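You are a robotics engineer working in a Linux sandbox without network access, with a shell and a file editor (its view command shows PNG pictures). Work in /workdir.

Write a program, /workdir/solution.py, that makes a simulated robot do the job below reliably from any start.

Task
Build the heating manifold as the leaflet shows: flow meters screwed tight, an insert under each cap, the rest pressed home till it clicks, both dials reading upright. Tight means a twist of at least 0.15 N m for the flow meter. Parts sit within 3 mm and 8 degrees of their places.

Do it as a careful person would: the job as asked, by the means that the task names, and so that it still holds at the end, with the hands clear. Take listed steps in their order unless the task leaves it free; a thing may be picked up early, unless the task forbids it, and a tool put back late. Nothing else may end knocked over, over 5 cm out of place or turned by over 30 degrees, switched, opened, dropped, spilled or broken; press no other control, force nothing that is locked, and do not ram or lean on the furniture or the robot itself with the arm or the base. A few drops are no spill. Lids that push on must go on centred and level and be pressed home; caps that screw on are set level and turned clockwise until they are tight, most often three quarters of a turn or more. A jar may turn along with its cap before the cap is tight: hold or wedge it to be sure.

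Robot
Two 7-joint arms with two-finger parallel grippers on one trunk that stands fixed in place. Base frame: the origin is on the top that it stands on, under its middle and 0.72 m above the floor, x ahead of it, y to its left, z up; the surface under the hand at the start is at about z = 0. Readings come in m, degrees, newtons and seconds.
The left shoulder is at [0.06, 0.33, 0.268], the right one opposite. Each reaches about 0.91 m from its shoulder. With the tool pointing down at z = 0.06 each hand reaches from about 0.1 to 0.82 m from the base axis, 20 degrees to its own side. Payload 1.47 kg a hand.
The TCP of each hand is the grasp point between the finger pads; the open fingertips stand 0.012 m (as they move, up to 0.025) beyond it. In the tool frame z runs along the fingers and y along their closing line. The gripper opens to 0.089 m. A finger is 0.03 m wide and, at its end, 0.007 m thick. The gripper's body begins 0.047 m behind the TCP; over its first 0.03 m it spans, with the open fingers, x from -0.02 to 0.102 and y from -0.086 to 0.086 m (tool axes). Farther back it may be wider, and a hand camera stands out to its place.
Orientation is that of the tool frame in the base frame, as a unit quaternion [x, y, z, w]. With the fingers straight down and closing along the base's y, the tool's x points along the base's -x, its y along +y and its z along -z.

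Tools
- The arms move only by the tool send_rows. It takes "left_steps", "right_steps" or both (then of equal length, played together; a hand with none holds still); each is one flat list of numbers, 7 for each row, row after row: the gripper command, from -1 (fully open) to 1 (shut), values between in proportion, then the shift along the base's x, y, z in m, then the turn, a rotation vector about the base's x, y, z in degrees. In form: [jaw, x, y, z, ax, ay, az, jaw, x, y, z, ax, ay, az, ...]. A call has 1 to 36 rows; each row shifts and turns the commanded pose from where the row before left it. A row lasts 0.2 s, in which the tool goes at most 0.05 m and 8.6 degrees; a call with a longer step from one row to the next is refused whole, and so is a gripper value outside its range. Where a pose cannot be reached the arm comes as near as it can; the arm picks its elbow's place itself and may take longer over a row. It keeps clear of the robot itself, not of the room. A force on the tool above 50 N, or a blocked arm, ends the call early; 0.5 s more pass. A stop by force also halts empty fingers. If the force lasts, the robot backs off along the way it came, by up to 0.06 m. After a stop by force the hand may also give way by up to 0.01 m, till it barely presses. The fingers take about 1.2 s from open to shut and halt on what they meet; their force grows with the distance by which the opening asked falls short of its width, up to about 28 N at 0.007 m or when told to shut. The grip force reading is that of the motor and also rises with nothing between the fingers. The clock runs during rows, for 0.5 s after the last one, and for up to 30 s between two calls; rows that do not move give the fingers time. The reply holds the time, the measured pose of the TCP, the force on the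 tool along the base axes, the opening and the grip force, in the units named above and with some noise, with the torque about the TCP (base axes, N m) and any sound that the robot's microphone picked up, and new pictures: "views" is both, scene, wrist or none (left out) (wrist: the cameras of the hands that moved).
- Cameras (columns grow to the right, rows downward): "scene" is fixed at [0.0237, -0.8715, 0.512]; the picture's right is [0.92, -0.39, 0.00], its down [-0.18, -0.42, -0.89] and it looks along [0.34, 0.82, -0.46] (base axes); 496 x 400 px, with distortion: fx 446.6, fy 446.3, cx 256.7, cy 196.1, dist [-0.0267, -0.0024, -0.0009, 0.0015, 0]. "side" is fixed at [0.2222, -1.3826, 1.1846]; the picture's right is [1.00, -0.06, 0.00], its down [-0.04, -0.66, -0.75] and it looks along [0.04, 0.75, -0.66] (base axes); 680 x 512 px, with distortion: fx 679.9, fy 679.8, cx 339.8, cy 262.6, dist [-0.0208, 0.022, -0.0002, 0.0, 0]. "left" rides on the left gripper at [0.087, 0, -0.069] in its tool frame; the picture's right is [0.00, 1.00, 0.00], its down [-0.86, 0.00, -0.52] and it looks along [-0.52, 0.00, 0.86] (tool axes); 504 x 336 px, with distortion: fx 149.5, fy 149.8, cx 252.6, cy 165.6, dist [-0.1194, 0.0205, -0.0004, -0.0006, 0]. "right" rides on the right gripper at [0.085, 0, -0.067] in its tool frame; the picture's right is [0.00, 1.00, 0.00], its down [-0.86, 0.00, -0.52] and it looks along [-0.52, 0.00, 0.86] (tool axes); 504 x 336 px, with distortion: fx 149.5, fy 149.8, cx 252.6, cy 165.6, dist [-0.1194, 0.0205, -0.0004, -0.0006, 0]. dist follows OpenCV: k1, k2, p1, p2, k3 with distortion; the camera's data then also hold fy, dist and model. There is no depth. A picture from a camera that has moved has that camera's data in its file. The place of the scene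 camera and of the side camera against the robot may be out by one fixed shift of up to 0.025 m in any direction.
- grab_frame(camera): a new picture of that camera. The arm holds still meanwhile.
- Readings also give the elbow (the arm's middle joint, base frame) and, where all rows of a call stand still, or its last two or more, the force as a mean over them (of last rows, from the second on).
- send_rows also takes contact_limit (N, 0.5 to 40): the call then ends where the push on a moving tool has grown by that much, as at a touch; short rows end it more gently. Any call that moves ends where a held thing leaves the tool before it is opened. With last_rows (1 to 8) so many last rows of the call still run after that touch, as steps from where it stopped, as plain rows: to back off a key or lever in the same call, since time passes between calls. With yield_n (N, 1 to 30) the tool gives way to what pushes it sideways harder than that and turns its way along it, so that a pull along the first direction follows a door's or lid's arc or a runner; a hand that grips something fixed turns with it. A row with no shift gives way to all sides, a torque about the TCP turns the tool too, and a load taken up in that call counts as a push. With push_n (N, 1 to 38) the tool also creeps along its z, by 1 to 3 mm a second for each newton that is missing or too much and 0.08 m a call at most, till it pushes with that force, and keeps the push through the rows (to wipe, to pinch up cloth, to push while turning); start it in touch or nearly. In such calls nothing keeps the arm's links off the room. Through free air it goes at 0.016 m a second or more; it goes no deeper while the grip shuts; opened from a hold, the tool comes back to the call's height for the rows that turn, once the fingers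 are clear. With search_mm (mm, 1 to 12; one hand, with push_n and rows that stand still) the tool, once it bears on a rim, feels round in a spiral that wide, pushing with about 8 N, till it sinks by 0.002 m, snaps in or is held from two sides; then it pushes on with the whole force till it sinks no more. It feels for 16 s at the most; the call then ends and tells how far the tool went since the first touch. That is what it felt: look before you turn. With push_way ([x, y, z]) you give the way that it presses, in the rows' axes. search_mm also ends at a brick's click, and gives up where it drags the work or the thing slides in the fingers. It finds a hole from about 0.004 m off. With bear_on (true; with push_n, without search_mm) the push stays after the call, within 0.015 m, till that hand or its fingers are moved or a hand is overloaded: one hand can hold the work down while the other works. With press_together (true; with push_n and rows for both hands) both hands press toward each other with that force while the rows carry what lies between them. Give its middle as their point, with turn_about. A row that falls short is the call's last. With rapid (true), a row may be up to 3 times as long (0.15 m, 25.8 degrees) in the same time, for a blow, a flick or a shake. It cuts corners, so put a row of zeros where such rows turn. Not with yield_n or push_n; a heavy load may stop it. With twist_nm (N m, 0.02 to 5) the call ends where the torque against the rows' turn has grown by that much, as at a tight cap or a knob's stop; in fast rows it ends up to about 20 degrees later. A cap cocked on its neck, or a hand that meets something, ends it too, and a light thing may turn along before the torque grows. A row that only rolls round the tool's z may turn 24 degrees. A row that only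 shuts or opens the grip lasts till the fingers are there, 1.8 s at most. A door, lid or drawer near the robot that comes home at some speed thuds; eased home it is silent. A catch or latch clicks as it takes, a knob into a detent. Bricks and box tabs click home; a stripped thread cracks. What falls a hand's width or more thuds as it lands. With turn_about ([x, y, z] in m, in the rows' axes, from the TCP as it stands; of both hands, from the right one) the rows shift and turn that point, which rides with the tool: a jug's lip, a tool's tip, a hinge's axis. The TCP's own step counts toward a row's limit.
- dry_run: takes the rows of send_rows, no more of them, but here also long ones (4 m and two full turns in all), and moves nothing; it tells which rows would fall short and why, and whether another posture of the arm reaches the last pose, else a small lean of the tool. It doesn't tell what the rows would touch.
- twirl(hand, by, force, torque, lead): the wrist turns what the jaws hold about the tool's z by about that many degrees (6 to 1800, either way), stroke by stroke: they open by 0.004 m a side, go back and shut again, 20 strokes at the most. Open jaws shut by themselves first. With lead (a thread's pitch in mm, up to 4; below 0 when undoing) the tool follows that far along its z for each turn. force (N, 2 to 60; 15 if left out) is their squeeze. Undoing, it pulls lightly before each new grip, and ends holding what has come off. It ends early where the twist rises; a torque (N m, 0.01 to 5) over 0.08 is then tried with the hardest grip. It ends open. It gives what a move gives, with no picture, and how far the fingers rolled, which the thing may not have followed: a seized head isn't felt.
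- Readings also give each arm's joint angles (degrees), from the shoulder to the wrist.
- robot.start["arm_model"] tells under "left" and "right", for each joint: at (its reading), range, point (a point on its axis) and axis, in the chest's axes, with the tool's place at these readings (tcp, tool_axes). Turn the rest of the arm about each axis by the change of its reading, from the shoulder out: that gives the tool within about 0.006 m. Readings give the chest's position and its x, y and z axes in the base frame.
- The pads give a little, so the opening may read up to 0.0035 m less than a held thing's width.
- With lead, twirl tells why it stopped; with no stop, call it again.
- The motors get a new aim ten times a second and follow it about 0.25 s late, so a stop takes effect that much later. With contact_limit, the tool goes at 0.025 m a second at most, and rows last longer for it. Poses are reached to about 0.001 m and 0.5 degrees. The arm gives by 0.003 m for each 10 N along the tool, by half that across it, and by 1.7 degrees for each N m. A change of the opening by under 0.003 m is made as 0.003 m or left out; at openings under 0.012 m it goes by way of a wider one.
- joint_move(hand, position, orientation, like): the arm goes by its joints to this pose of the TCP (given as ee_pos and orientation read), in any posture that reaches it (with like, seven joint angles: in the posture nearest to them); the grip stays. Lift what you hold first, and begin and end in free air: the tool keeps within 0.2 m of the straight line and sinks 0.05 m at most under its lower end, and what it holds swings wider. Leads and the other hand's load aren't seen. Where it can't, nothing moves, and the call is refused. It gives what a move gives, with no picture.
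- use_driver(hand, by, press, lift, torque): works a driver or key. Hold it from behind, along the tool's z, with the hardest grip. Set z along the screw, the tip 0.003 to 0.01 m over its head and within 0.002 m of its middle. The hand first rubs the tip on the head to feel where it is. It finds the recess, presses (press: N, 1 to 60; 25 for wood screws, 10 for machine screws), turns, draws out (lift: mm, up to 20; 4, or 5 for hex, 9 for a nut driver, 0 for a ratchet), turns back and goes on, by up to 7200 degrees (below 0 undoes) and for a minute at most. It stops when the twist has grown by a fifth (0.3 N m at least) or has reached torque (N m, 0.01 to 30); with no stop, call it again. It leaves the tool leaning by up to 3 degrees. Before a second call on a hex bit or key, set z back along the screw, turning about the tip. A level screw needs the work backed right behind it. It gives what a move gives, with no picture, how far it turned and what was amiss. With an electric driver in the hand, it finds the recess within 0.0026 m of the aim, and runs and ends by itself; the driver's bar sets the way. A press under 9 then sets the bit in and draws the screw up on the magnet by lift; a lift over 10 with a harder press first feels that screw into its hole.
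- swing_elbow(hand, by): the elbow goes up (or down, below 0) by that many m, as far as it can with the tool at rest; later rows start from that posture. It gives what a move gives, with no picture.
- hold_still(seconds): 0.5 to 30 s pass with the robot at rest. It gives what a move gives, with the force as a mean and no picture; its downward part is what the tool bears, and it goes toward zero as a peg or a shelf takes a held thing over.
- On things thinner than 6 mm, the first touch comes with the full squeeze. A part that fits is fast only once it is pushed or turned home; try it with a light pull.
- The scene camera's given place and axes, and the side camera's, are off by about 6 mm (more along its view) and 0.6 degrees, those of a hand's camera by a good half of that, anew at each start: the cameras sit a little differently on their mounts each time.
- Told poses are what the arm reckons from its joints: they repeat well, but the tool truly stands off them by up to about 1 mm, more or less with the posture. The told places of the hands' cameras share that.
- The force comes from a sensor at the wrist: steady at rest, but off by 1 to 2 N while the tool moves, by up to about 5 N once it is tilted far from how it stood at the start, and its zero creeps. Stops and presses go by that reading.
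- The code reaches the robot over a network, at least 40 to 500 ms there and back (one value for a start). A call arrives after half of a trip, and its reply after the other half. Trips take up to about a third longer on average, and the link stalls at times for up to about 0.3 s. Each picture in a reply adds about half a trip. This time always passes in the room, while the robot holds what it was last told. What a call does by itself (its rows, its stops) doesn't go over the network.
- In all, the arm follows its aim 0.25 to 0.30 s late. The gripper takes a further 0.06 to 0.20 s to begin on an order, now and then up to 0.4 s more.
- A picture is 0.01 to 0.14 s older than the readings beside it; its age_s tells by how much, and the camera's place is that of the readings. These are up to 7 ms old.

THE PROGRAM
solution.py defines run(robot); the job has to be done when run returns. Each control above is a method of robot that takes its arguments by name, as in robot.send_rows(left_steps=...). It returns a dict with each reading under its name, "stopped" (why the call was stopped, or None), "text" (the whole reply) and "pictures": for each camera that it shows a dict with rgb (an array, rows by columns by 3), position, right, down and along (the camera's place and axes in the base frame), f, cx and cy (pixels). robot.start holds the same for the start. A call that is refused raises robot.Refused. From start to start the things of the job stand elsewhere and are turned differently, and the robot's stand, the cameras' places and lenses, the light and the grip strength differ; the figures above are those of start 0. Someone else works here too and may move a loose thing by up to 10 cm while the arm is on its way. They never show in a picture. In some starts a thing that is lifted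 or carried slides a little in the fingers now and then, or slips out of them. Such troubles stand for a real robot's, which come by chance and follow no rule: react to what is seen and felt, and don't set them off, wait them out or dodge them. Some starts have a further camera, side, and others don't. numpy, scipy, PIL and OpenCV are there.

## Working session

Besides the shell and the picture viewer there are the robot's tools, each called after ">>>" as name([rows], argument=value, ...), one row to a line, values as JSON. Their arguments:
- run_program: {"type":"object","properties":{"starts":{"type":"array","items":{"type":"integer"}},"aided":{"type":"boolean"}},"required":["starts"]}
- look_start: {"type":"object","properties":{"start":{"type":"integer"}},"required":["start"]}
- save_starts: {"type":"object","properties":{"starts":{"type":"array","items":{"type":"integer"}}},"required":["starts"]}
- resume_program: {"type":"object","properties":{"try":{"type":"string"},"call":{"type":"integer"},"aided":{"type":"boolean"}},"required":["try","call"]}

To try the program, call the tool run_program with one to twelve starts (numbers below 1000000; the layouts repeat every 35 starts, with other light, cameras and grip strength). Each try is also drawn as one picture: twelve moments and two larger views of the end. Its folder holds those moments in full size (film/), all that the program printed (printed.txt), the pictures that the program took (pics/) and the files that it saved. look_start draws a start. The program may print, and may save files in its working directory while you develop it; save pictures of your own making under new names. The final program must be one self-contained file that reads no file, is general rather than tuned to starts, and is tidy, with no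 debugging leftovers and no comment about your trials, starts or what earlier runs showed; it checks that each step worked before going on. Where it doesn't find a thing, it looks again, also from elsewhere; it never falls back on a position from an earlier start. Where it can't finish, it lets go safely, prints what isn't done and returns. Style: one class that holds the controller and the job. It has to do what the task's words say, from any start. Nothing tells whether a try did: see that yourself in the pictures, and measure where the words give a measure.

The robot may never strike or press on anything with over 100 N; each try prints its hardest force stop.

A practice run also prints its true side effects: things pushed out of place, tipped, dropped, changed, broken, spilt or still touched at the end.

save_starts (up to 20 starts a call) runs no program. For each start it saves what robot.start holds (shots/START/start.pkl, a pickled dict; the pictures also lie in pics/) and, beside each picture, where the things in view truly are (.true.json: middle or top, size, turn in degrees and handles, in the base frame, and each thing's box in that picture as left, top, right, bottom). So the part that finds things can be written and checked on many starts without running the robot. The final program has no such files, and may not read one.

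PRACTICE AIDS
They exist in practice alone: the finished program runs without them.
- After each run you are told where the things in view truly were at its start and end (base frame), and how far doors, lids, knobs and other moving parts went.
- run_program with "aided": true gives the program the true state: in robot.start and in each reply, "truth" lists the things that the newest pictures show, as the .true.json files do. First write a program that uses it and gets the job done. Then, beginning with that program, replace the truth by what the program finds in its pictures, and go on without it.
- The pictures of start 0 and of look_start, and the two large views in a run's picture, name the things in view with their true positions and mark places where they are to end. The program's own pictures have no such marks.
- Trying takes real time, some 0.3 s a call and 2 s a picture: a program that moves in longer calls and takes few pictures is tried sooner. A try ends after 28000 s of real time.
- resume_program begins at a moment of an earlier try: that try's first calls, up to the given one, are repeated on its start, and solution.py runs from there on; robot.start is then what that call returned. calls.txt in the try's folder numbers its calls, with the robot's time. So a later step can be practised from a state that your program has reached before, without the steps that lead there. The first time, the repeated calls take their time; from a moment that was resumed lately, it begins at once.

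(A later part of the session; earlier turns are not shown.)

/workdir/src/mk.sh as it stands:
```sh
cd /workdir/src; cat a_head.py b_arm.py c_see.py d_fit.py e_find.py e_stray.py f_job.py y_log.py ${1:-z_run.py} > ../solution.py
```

```bash
cd /workdir/src; sed -n 331,600p f_job.py; cat y_log.py z_run.py z_slip.py
```

```text
        for _ in range(3):
            options = self.holds(hand, part.grip) and self.place_options(hand, job, part, part.hold, part.grip)
            if not options:
                break
            plan = min(options, key=lambda place: place.cost + 0.05 * np.linalg.norm(place.joints - self.joints(hand)))
            self.log('place', job.kind, job.seat[:3, 3], round(plan.cost), plan.joints)  #D
            job.failures.append((hand, plan.pose))
            if not self.travel(hand, plan.joints, plan.hover) or not self.holds(hand, part.grip):
                continue
            if not part.astray:
                self.check_hold(hand)
            seat = job.seat
            if job.kind not in KEYED or not job.fitting:
                seat = self.pose(*seat[:3, 3], self.yaw(self.tool(hand) @ part.hold), job.tilt)
            home = seat @ np.linalg.inv(part.hold)
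            if self.alike(home, plan.pose, 0.02, 8):
                return plan, home
        return None, None

    def feed(self, hand, job, home):
        """Lowers the held part into its place, feeling for the hole where it meets a rim; gives how far short it stops."""
        def short():
            return self.tool(hand)[2, 3] - home[2, 3] - job.catch

        self.glide(hand, [self.shifted(home, UP * (job.catch - 0.001))], 0.002, contact_limit=4)
        if not job.travel:
            return 0
        if short() > 0.0025:
            self.rows(hand, np.zeros((2, 6)), push_n=10, search_mm=3 + len(job.failures[:4]), push_way=[0, 0, -1])
        return short()

    def press(self, hand, job, idle):
        """Presses the held part ever harder till it clicks, else tries it with a light pull; tells whether it sits."""
        if job.kind not in CLICKING:
            forces = (8,)
        else:
            forces = (12, 18, 24, 30, 36, 36)
        for force in forces:
            if not self.clicked:
                self.bear(hand, force, idle)
        self.log('pressed', self.force(hand) - idle, self.clicked)  #D
        self.bear(hand, 0, idle)
        if self.clicked or job.kind not in CLICKING:
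            return True
        self.bear(hand, -6, idle)
        fast = self.force(hand)[2] - idle[2] < -4
        self.log('PULLED', self.force(hand) - idle)  #D
        self.bear(hand, 0, idle)
        return fast

    def seat(self, hand, job, home):
        """Feeds the held part in and presses it home, with a new grip if it sticks half way; tells whether it sits."""
        grip, idle, self.clicked = self.held.grip, self.force(hand), False
        for last in (False, True):
            short = self.feed(hand, job, home)
            if not self.holds(hand, grip):
                break
            if short <= min(0.5 * (job.travel - job.catch), 0.005) and (not job.fitting or self.press(hand, job, idle)):
                return True
            if last or short + job.catch > job.travel - 0.006:
                break
            self.log('REGRIP', short)  #D
            self.set_jaws(hand, grip.width + 0.009)
            self.glide(hand, [self.shifted(home, UP * (job.catch + np.clip(short, 0, 0.003)))], 0.005, True)
            self.set_jaws(hand, 0)
        return False

    def install(self, job):
        """Carries the held part to its place, seats it and lets go of it; tells whether all that worked."""
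        hand, part = self.active, self.held
        plan, home = self.carry(hand, job)
        if plan is None:
            return False
        mouth = self.shifted(home, UP * (job.travel + 0.005))
        self.glide(hand, [self.shifted(mouth, 0.01 * UP), mouth], 0.005, True, contact_limit=6)
        if not (self.holds(hand, part.grip) and self.seat(hand, job, home)):
            self.log('NOT SEATED', (self.tool(hand) - home)[:3, 3] * 1000)  #D
            self.take_view(hand)  #D
            self.check(Record(kind=part.kind, pose=self.tool(hand) @ part.hold), 'stuck')  #D
            self.glide(hand, [self.shifted(self.tool(hand), UP * (plan.hover[2, 3] - self.tool(hand)[2, 3]))], 0.012)
            return False
        self.log('seated', (self.tool(hand) - home)[:3, 3] * 1000)  #D
        self.set_jaws(hand, plan.width)
        self.held, part.fitted, part.pose = None, job.fitting, home @ part.hold
        job.done = not (job.fitting and job.kind == 'flow meter') or self.tighten(hand, part)
        self.glide(hand, [self.free_above(self.tool(hand), self.carried_balls(hand), self.room(hand), 0.055)])
        seen = self.measure(self.take_view(hand), part.kind, part.colour, part.pose, self.cover(part), True)  #D
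        self.log('fitted', seen and ((seen.pose - part.pose)[:3, 3] * 1000, round(seen.share, 2), seen.count, round(self.yaw(seen.pose), 1)))  #D
        self.check(part, 'fitted')  #D
        return True

    def tighten(self, hand, part):
        """Screws in the flow meter between the open fingers, and tells whether it came tight."""
        stand = self.pose(*part.pose[:3, 3] + KINDS[part.kind].catch * UP)
        self.glide(hand, [stand @ self.grasp(part.grip, self.yaw(self.tool(hand)))], 0.005, True)
        turned, tight = 0, False
        for _ in range(4):
            reply = self.call('twirl', hand=hand, by=1800, torque=TIGHT, lead=THREAD_PITCH)
            self.jaw[hand] = 1 - 2 * self.opening(hand) / FULL_OPENING
            turned += reply.get('fingers rolled', 0)
            tight = 'twist' in str(reply['stopped']) and turned > 0.8 * THREAD_TURN
            if tight or turned > 1.8 * THREAD_TURN:
                break
        self.log('TIGHT' if tight else 'NOT TIGHT', turned)  #D
        return tight

    def laying_job(self, part, pose):
        """A job that only sets a part down in about this pose, on the bench or in the hole of its block."""
        rest = KINDS[part.kind].rest
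        travel = BLOCK_TOP - rest if rest and not part.astray and abs(pose[2, 3] - rest) < 0.001 else 0
        return Record(kind=part.kind, colour=part.colour, seat=self.pose(*pose[:3, 3], self.yaw(pose)), tilt=self.pitch(pose),
                      turns=(0, -30, 30) if part.kind == 'handle' or pose[2, 2] < 0.98 else None, travel=travel,
                      catch=0 if travel else -0.005, failures=[], fitting=False, done=False)

    def free_spots(self, part, tilt=0):
        """Jobs that lay a part on a free piece of the bench, the handiest first."""
        spots = self.plane(np.arange(-0.1, 0.09, 0.02), np.arange(-0.5, 0.5, 0.02), 0).reshape(-1, 3)
        spots = self.apply(self.manifold, spots)
        gaps = self.column_gaps(np.r_[self.room(self.active, part).columns, BASES], spots).min(1)
        gaps = np.min([gaps, self.leaflet_gaps(spots), self.left_edge - spots[:, 1] - 0.05], axis=0)
        merit = np.minimum(gaps, 0.1 if part.astray else 0.07) - 0.1 * np.linalg.norm(spots - part.pose[:3, 3], axis=1)
        # A fallen part may drop the last bit, unless it is to stand on its stem.
        height = self.lying_height(part.shape, tilt) + 0.004 * (part.astray and (tilt > 0 or not KINDS[part.kind].rest))
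        for _ in range(3):
            spot = spots[merit.argmax()]
            merit[np.linalg.norm(spots - spot, axis=1) < 0.1] = -1
            yield self.laying_job(part, self.lying(part.shape, *spot[:2], height, 0, tilt))

    def put_down(self):
        """Sets the held part back where it was taken, or else on a free spot."""
        part = self.held
        self.log('PUT DOWN', part.kind)  #D
        for job in [self.laying_job(part, part.pose), *self.free_spots(part, part.tilt)]:
            if not self.still_held() or self.install(job):
                break
        if self.still_held():
            raise RuntimeError(f'there is no place to put the {part.kind} down')
        self.doubt(part)

    def doubt(self, part):
        """Notes that a part has to be found anew, since it may lie in any way."""
        self.forget(part)
        if self.fallen is None:
            self.fallen = part.pose[:3, 3] * (1, 1, 0)

    def still_held(self):
        """Whether a part is in the hand; where one has slipped out, the spot below the hand is noted."""
        part, hand = self.held, self.active
        if part and not self.holds(hand, part.grip) and self.opening(hand) > 0.002:  # it is caught by another piece
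            self.log('SHIFTED', part.kind, self.opening(hand))  #D
            part.astray, part.grip = True, Record(width=self.opening(hand) + 0.001)
            part.hold = self.shifted(part.hold, -0.012 * self.tool(hand)[2, :3])
        elif part and not self.holds(hand, part.grip):
            self.log('LOST', self.held.kind)  #D
            self.take_view(self.active)  #D
            self.log('TRUTH', [(t['name'], t['centre'], t['tilt']) for t in self.truth or [] if self.held.kind in t['name']])  #D
            self.forget(part)
            self.held, self.fallen = None, self.tool(hand)[:3, 3] * (1, 1, 0)
        return self.held is not None

    def rescue(self, part):
        """Lays a fallen part on a free spot, as upright as one grip allows; tells whether there was a grip to try."""
        plan = self.plan_next_rescue(part)
        if plan is None:
            self.log('NO RESCUE')  #D
            return False
        self.log('RESCUE', plan.hand, round(part.tilt), round(plan.job.tilt), plan.style, round(plan.cost), plan.job.seat[:3, 3], plan.joints)  #D
        self.take_over(plan.hand)
        self.set_jaws(plan.hand, plan.width)
        if not self.travel(plan.hand, plan.joints, plan.hover):
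            part.failures.append((plan.hand, plan.pose))
        elif self.take(plan) and self.still_held() and not self.install(plan.job):
            self.put_down()
        return True

    def recover(self, job):
        """Finds a job's part that has fallen, and stands it up where it can be taken."""
        failures = []
        for _ in range(8):
            spot, self.fallen = job.seat[:3, 3] * (1, 1, 0) if self.fallen is None else self.fallen, None
            part = self.find_stray(job.kind, job.colour, spot)
            if part is None:
                self.log('NOT FOUND')  #D
                return
            self.check(part, 'FOUND')  #D
            self.parts.append(part)
            part.failures = failures
            if part.tilt == 0 and self.plan_pick(job, [part]):
                part.astray, part.failures = False, []
                return
            if not self.rescue(part):
                return
            self.doubt(part)

    def room_when_fitted(self, job):
        """The parts as they will stand when a job's turn has come."""
        earlier = self.jobs[:next(i for i, other in enumerate(self.jobs) if other is job)]
        return [part for part in self.loose() if part.kind == job.kind] + [
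            Record(kind=other.kind, colour=other.colour, shape=self.shape(other.kind, other.colour), pose=other.seat, fitted=True)
            for other in earlier]

    def make_room(self, job):
        """Lays a job's part aside where the parts fitted before it would hem it in."""
        self.search(job)
        present, self.parts = self.parts, self.room_when_fitted(job)
        plan = self.plan_pick(job, self.loose(job))
        self.parts = present
        cost = plan.cost if plan else np.inf
        if not self.loose(job) or cost < HEMMED_IN:
            return
        for aside in self.free_spots(self.loose(job)[0]):
            plan = self.plan_pick(aside, self.loose(job))
            self.log('ASIDE', job.colour, cost, plan and plan.cost)  #D
            if plan and plan.cost < min(cost - 30, 2 * HEMMED_IN) and self.carry_out(aside, 3):
                for part in self.loose(job):
                    part.failures.clear()
                return

    def carry_out(self, job, tries=6):
        """Fetches a part and seats it, trying anew after a miss; tells whether it has been set in its place."""
        for attempt in range(tries):
            self.search(job, (0.2, 0.16, 0.26)[attempt % 3])
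            if not self.loose(job) and attempt > 0:
                self.recover(job)
                if not self.loose(job):
                    break
            if not self.fetch(job):
                continue
            for _ in range(2):
                if self.still_held() and not self.held.astray and self.install(job):
                    return True
            if self.still_held():
                self.put_down()
            if self.fallen is not None:
                self.recover(job)
        return False

    def build(self):
        """Does the jobs in the leaflet's order, and then tries once more those that are left."""
        self.survey()
        for job in self.jobs:
            job.seat = self.manifold @ job.seat
        for job in 2 * self.jobs:
            if job.placed or job.after and not job.after.done:
                continue
            for later in self.jobs:
                if later.kind == 'handle' and not later.placed and (job is later or job is self.jobs[0] or job is self.jobs[12]):
                    self.make_room(later)
            self.log('JOB', job.kind, job.colour)  #D
            job.placed = self.carry_out(job)

    def run(self):
        try:
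            self.build()
        except (RuntimeError, self.robot.Refused) as trouble:
            print('Stopped:', trouble)
            if self.held:
                self.put_down()
        if self.active:
            self.park(self.active)
        for job in self.jobs:
            if not job.done:
                print('Not done:', job.name)
    def log(self, *words):  #D
        with np.printoptions(precision=4, suppress=True, linewidth=250), open('log.txt', 'a') as f:  #D
            print(self.state.get('clock'), *[w.round(1) if isinstance(w, np.ndarray) and np.abs(w).max() > 1 else round(w, 2) if isinstance(w, float) else w for w in words], file=f)  #D
  #D
    def debug(self, control, arguments, reply):  #D
        hand = arguments.get('hand') or ('left' if 'left_steps' in arguments else 'right')  #D
        self.calls = getattr(self, 'calls', 0) + 1  #D
        extra = {k: v for k, v in reply.items() if not k.startswith(('left', 'right', 'chest')) and k not in ('text', 'pictures', 'clock', 'truth', 'arm_model') and v is not None}  #D
        off = np.abs(self.joints(hand) - arguments['like']).max().round() if 'like' in arguments else ''  #D
        extra = {k[-22:]: re.sub(r'stopped in row \d+ \(\w+ hand\): |; the commanded pose is now the measured one', '', v) if isinstance(v, str) else v for k, v in extra.items() if not k.startswith('stopped in')}  #D
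        control += str(arguments.get('push_n', '')) + 's' * ('search_mm' in arguments)  #D
        self.log('   ', control, hand[0], self.tool(hand)[:3, 3], self.joints(hand).round().astype(int), off, 'F', reply.get(hand + '_wrist_force'), 'w', str(self.opening(hand)), extra or '')  #D
  #D
    def check(self, part, tag):  #D
        same = [t for t in getattr(self, 'truth', None) or [] if part.kind in t['name']]  #D
        if same:  #D
            mid = self.apply(part.pose, (0, 0, same[0]['size'][2] / 2))  #D
            t = min(same, key=lambda t: np.linalg.norm(t['centre'] - mid))  #D
            self.log('truth', tag, t['name'], 'err', ((mid - t['centre']) * 1000).round(1), 'yaw', round(float(self.yaw(part.pose)) - 90, 1), t['yaw'], 'tilt', t['tilt'])  #D
  #D


def run(robot):
    ManifoldBuilder(robot).run()

def run(robot):
    b=ManifoldBuilder(robot);rng=np.random.default_rng(int(abs(robot.start['pictures']['left']['rgb'].sum())%100000)+SEED)
    chosen={int(rng.choice(g)) for g in ((0,1,2,3),(4,5,6,7),(8,9,10,11),(12,13),(14,15),(16,17))}
    carry=b.carry
    def slipping(hand,job):
        k=[i for i,j in enumerate(b.jobs) if j is job]
        if not k or k[0] not in chosen: return carry(hand,job)
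        chosen.remove(k[0]);part=b.held;T=b.tool(hand)
        options=b.place_options(hand,job,part,part.hold,part.grip);H=min(options,key=lambda o:o.cost).hover
        for n in range(12):
            s=rng.uniform(0,1);P=T.copy();P[:3,3]+=s*(H[:3,3]-T[:3,3]);P[2,3]+=0.01*n
            P[:3,:3]=Rotation.from_rotvec(rng.normal(0,4,3),degrees=True).as_matrix()@P[:3,:3]
            q=b.posture_near(hand,P,b.joints(hand))
            if q is not None and b.clearance(hand,q,b.room(hand),b.carried_balls(hand))[0]>0.01 and b.travel(hand,q,P): break
        b.log('SLIP',job.kind,job.colour,round(s,2),b.tool(hand)[:3,3])
        b.set_jaws(hand,part.grip.width+0.006);b.call('hold_still',seconds=2);b.set_jaws(hand,0)
        return None,None
    b.carry=slipping;b.run()
SEED=2
```

```bash
cd /workdir/src; mkdir -p ../bak/v18 && cp [a-f]_*.py y_log.py z_run.py ../bak/v18/; cat ed.py; sh mk.sh; grep -v '#D$' ../solution.py > /tmp/s.py; awk 'length>120{print FILENAME":"FNR": "length": "$0}' /tmp/s.py | cut -c1-190; wc -l /tmp/s.py; python -m pyflakes /tmp/s.py 2>&1 | head; python -m pycodestyle --version 2>&1 | head -1
```

```text
def sub(f,a,b,n=1):
    s=open(f).read();assert s.count(a)>=1,(f,a);open(f,'w').write(s.replace(a,b) if n==0 else s.replace(a,b,n))
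def between(f,a,b,new):
    s=open(f).read();i=s.index(a);j=s.index(b,i) if b else len(s);open(f,'w').write(s[:i]+new+s[j:])
/tmp/s.py:63: 121:                Record(width=0.007, tip=0.011, top=0.019, lean=0, yaws=(-90, 90), offsets=(-0.027, 0.027, -0.034, 0.034))]
/tmp/s.py:68: 125: SEARCH_SPOTS = [(-0.04, 0.38), (-0.14, 0.27), (0.09, 0.3), (-0.1, 0.46), (0.07, 0.46), (-0.15, 0.1), (0, 0.1), (-0.15, -0.1),
/tmp/s.py:121: 125:             name = f"{kind} on the {'far' if x > 0 else 'near'} bar" + (f', port {PORTS.index(y) + 1}' if y in PORTS else '')
/tmp/s.py:124: 131:                                tilt=0, turns=(0,) if kind in KEYED else None, fitting=True, placed=False, done=False, failures=[]))
/tmp/s.py:213: 123:             pieces += [self.disc('brass', 0.0135, 0.063, 0.0764, BAR, y), self.disc('brass', 0.017, 0.063, 0.075, -BAR, y),
/tmp/s.py:476: 126:                 folded = max(np.max([first[[3, 5]], last[[3, 5]]] - np.array([140, 100])), 0) * (abs(first[4] - last[4]) > 45)
/tmp/s.py:490: 122:             return checked[key] and not any(j == to and (j > 1 or np.array_equal(start, nodes[i])) for start, to in tried)
/tmp/s.py:695: 124:                                 out=side[:, ::-1] * (1, -1) / length[:, None], far=np.linalg.norm(points.mean(0) - origin)))
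/tmp/s.py:716: 121:         """For each outline point, the colour's edge next to it. Rows: the point, the edge, its direction, its weight."""
/tmp/s.py:741: 125:             return np.concatenate([((self.project(view, self.apply(pose, rows[:, :3])) - rows[:, 3:5]) * rows[:, 5:7]).sum(1)
/tmp/s.py:750: 121:                 slopes = np.array([misfit((scaled + 0.01 * unit) * spread) - off for unit in np.eye(len(spread))]) / 0.01
/tmp/s.py:752: 125:                 scaled -= np.linalg.solve(weighted @ slopes.T + trust * np.eye(len(spread)), weighted @ off + trust * scaled)
/tmp/s.py:757: 124:         """Fits the manifold's pose and the cameras' mounts together, to views of the empty ports; gives the fit's share."""
/tmp/s.py:765: 121:         numbers, share, count = self.fit(views, self.brass_shape(), pose_of, spread, None, (9, 7, 5, 3, 2, 1.5, 1.5), 10)
/tmp/s.py:824: 122:             scores['thermometer', colour] = np.minimum(mean(face, 0, 0.017), 8 * mean(level(colour, 0.038), 0.016, 0.023))
/tmp/s.py:947: 121:             sheet = self.box('white', (0, 0.01), LEAFLET_HALF * np.linspace(-1, 1, 9), np.linspace(0, LEAFLET_HEIGHT, 7))
/tmp/s.py:965: 123:             alike = self.paint(view, [(piece, pose) for piece, pose in known if hue in (HUES[piece.colour], HUES['grey'])])
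/tmp/s.py:1002: 124:         """The places at which the views show a patch of a part's main colour that nothing explains, the likeliest first."""
/tmp/s.py:1008: 126:             scores[level] += cv2.GaussianBlur(patches, (0, 0), 5) - 2 * self.ring_mean(patches, 0.032, 0.044) - plane[0, 0, 2]
/tmp/s.py:1044: 125:         if self.column_gaps(self.room(self.active).columns, spot[None] * (1, 1, 0)).min() < 0.03:  # it may lean on something
/tmp/s.py:1053: 125:         return Record(kind=kind, colour=colour, shape=shape, pose=pose, tilt=abs(tilt) if abs(tilt) > 6 else 0, fitted=False,
/tmp/s.py:1100: 124:         """The ways to lean and shift these grips so that the fingers still cover enough of the part, the plainest first."""
/tmp/s.py:1133: 121:                 effort = cost[best] + 30 * flipped + 1000 * max(0.03 - gap, 0) + 0.3 * np.abs(above - joints[best]).max()
/tmp/s.py:1134: 124:                 options.append(Record(hand=hand, pose=pose, hover=hover, joints=above, width=width, cost=crowding + effort))
/tmp/s.py:1156: 130:                 station.cost += 15 + 60 * (pose[:3, 2] @ station.pose[:3, 2] > 0.99) * (pose[:3, 0] @ station.pose[:3, 0] > 0.5) \
/tmp/s.py:1184: 124:                     if np.linalg.norm(part.pose[:2, 3] - SHOULDER[:2] * (1, MIRROR[hand])) > 0.72 + 0.004 * abs(style.lean):
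/tmp/s.py:1190: 122:                             places = self.place_options(hand, job, part, np.linalg.inv(plan.pose) @ part.pose, style.grip)
/tmp/s.py:1208: 132:             for lean, offset, depth in product(range(-75, 76, 15), (*OFFSETS, -0.014, 0.014, -0.018, 0.018), (0.008, 0.004, 0.001)):
/tmp/s.py:1233: 127:             picks = [self.station(hand, pose, grasp.grip.width + 0.01, rooms[hand], np.zeros((0, 4)), 0.055) for pose in poses]
/tmp/s.py:1234: 126:             pick = min((self.burden(pick, part.failures) for pick in picks if pick), key=lambda pick: pick.cost, default=None)
/tmp/s.py:1247: 127:         tilts = [rest + slant for rest in KINDS[part.kind].tilts if rest < part.tilt - 20 for slant in slants[:2 + rest // 90]]
/tmp/s.py:1248: 132:         return next(filter(None, (self.plan_rescue(part, list(self.free_spots(part, tilt))) for tilt in tilts + [part.tilt])), None)
/tmp/s.py:1269: 124:         """Takes close views of the manifold that these views show; tells whether both cameras could be calibrated on it."""
/tmp/s.py:1297: 124:             overviews = overviews[-1:] + list(filter(None, [self.look_at('left' if y > 0 else 'right', (0.3, y, 0), 0.33)]))
/tmp/s.py:1317: 123:         return next(filter(None, (self.look_at(hand, spot, height, unlike) for hand in sorted(MIRROR, key=awkward))), None)
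/tmp/s.py:1368: 132:         ready = self.glide(hand, [above, plan.pose], 0.005, True, contact_limit=6) and (part.astray or self.still_there(hand, part))
/tmp/s.py:1431: 123:         """Lowers the held part into its place, feeling for the hole where it meets a rim; gives how far short it stops."""
/tmp/s.py:1510: 126:         return Record(kind=part.kind, colour=part.colour, seat=self.pose(*pose[:3, 3], self.yaw(pose)), tilt=self.pitch(pose),
/tmp/s.py:1589: 130:             Record(kind=other.kind, colour=other.colour, shape=self.shape(other.kind, other.colour), pose=other.seat, fitted=True)
/tmp/s.py:1636: 129:                 if later.kind == 'handle' and not later.placed and (job is later or job is self.jobs[0] or job is self.jobs[12]):
1655 /tmp/s.py
python3.13: No module named pyflakes
python3.13: No module named pycodestyle
```

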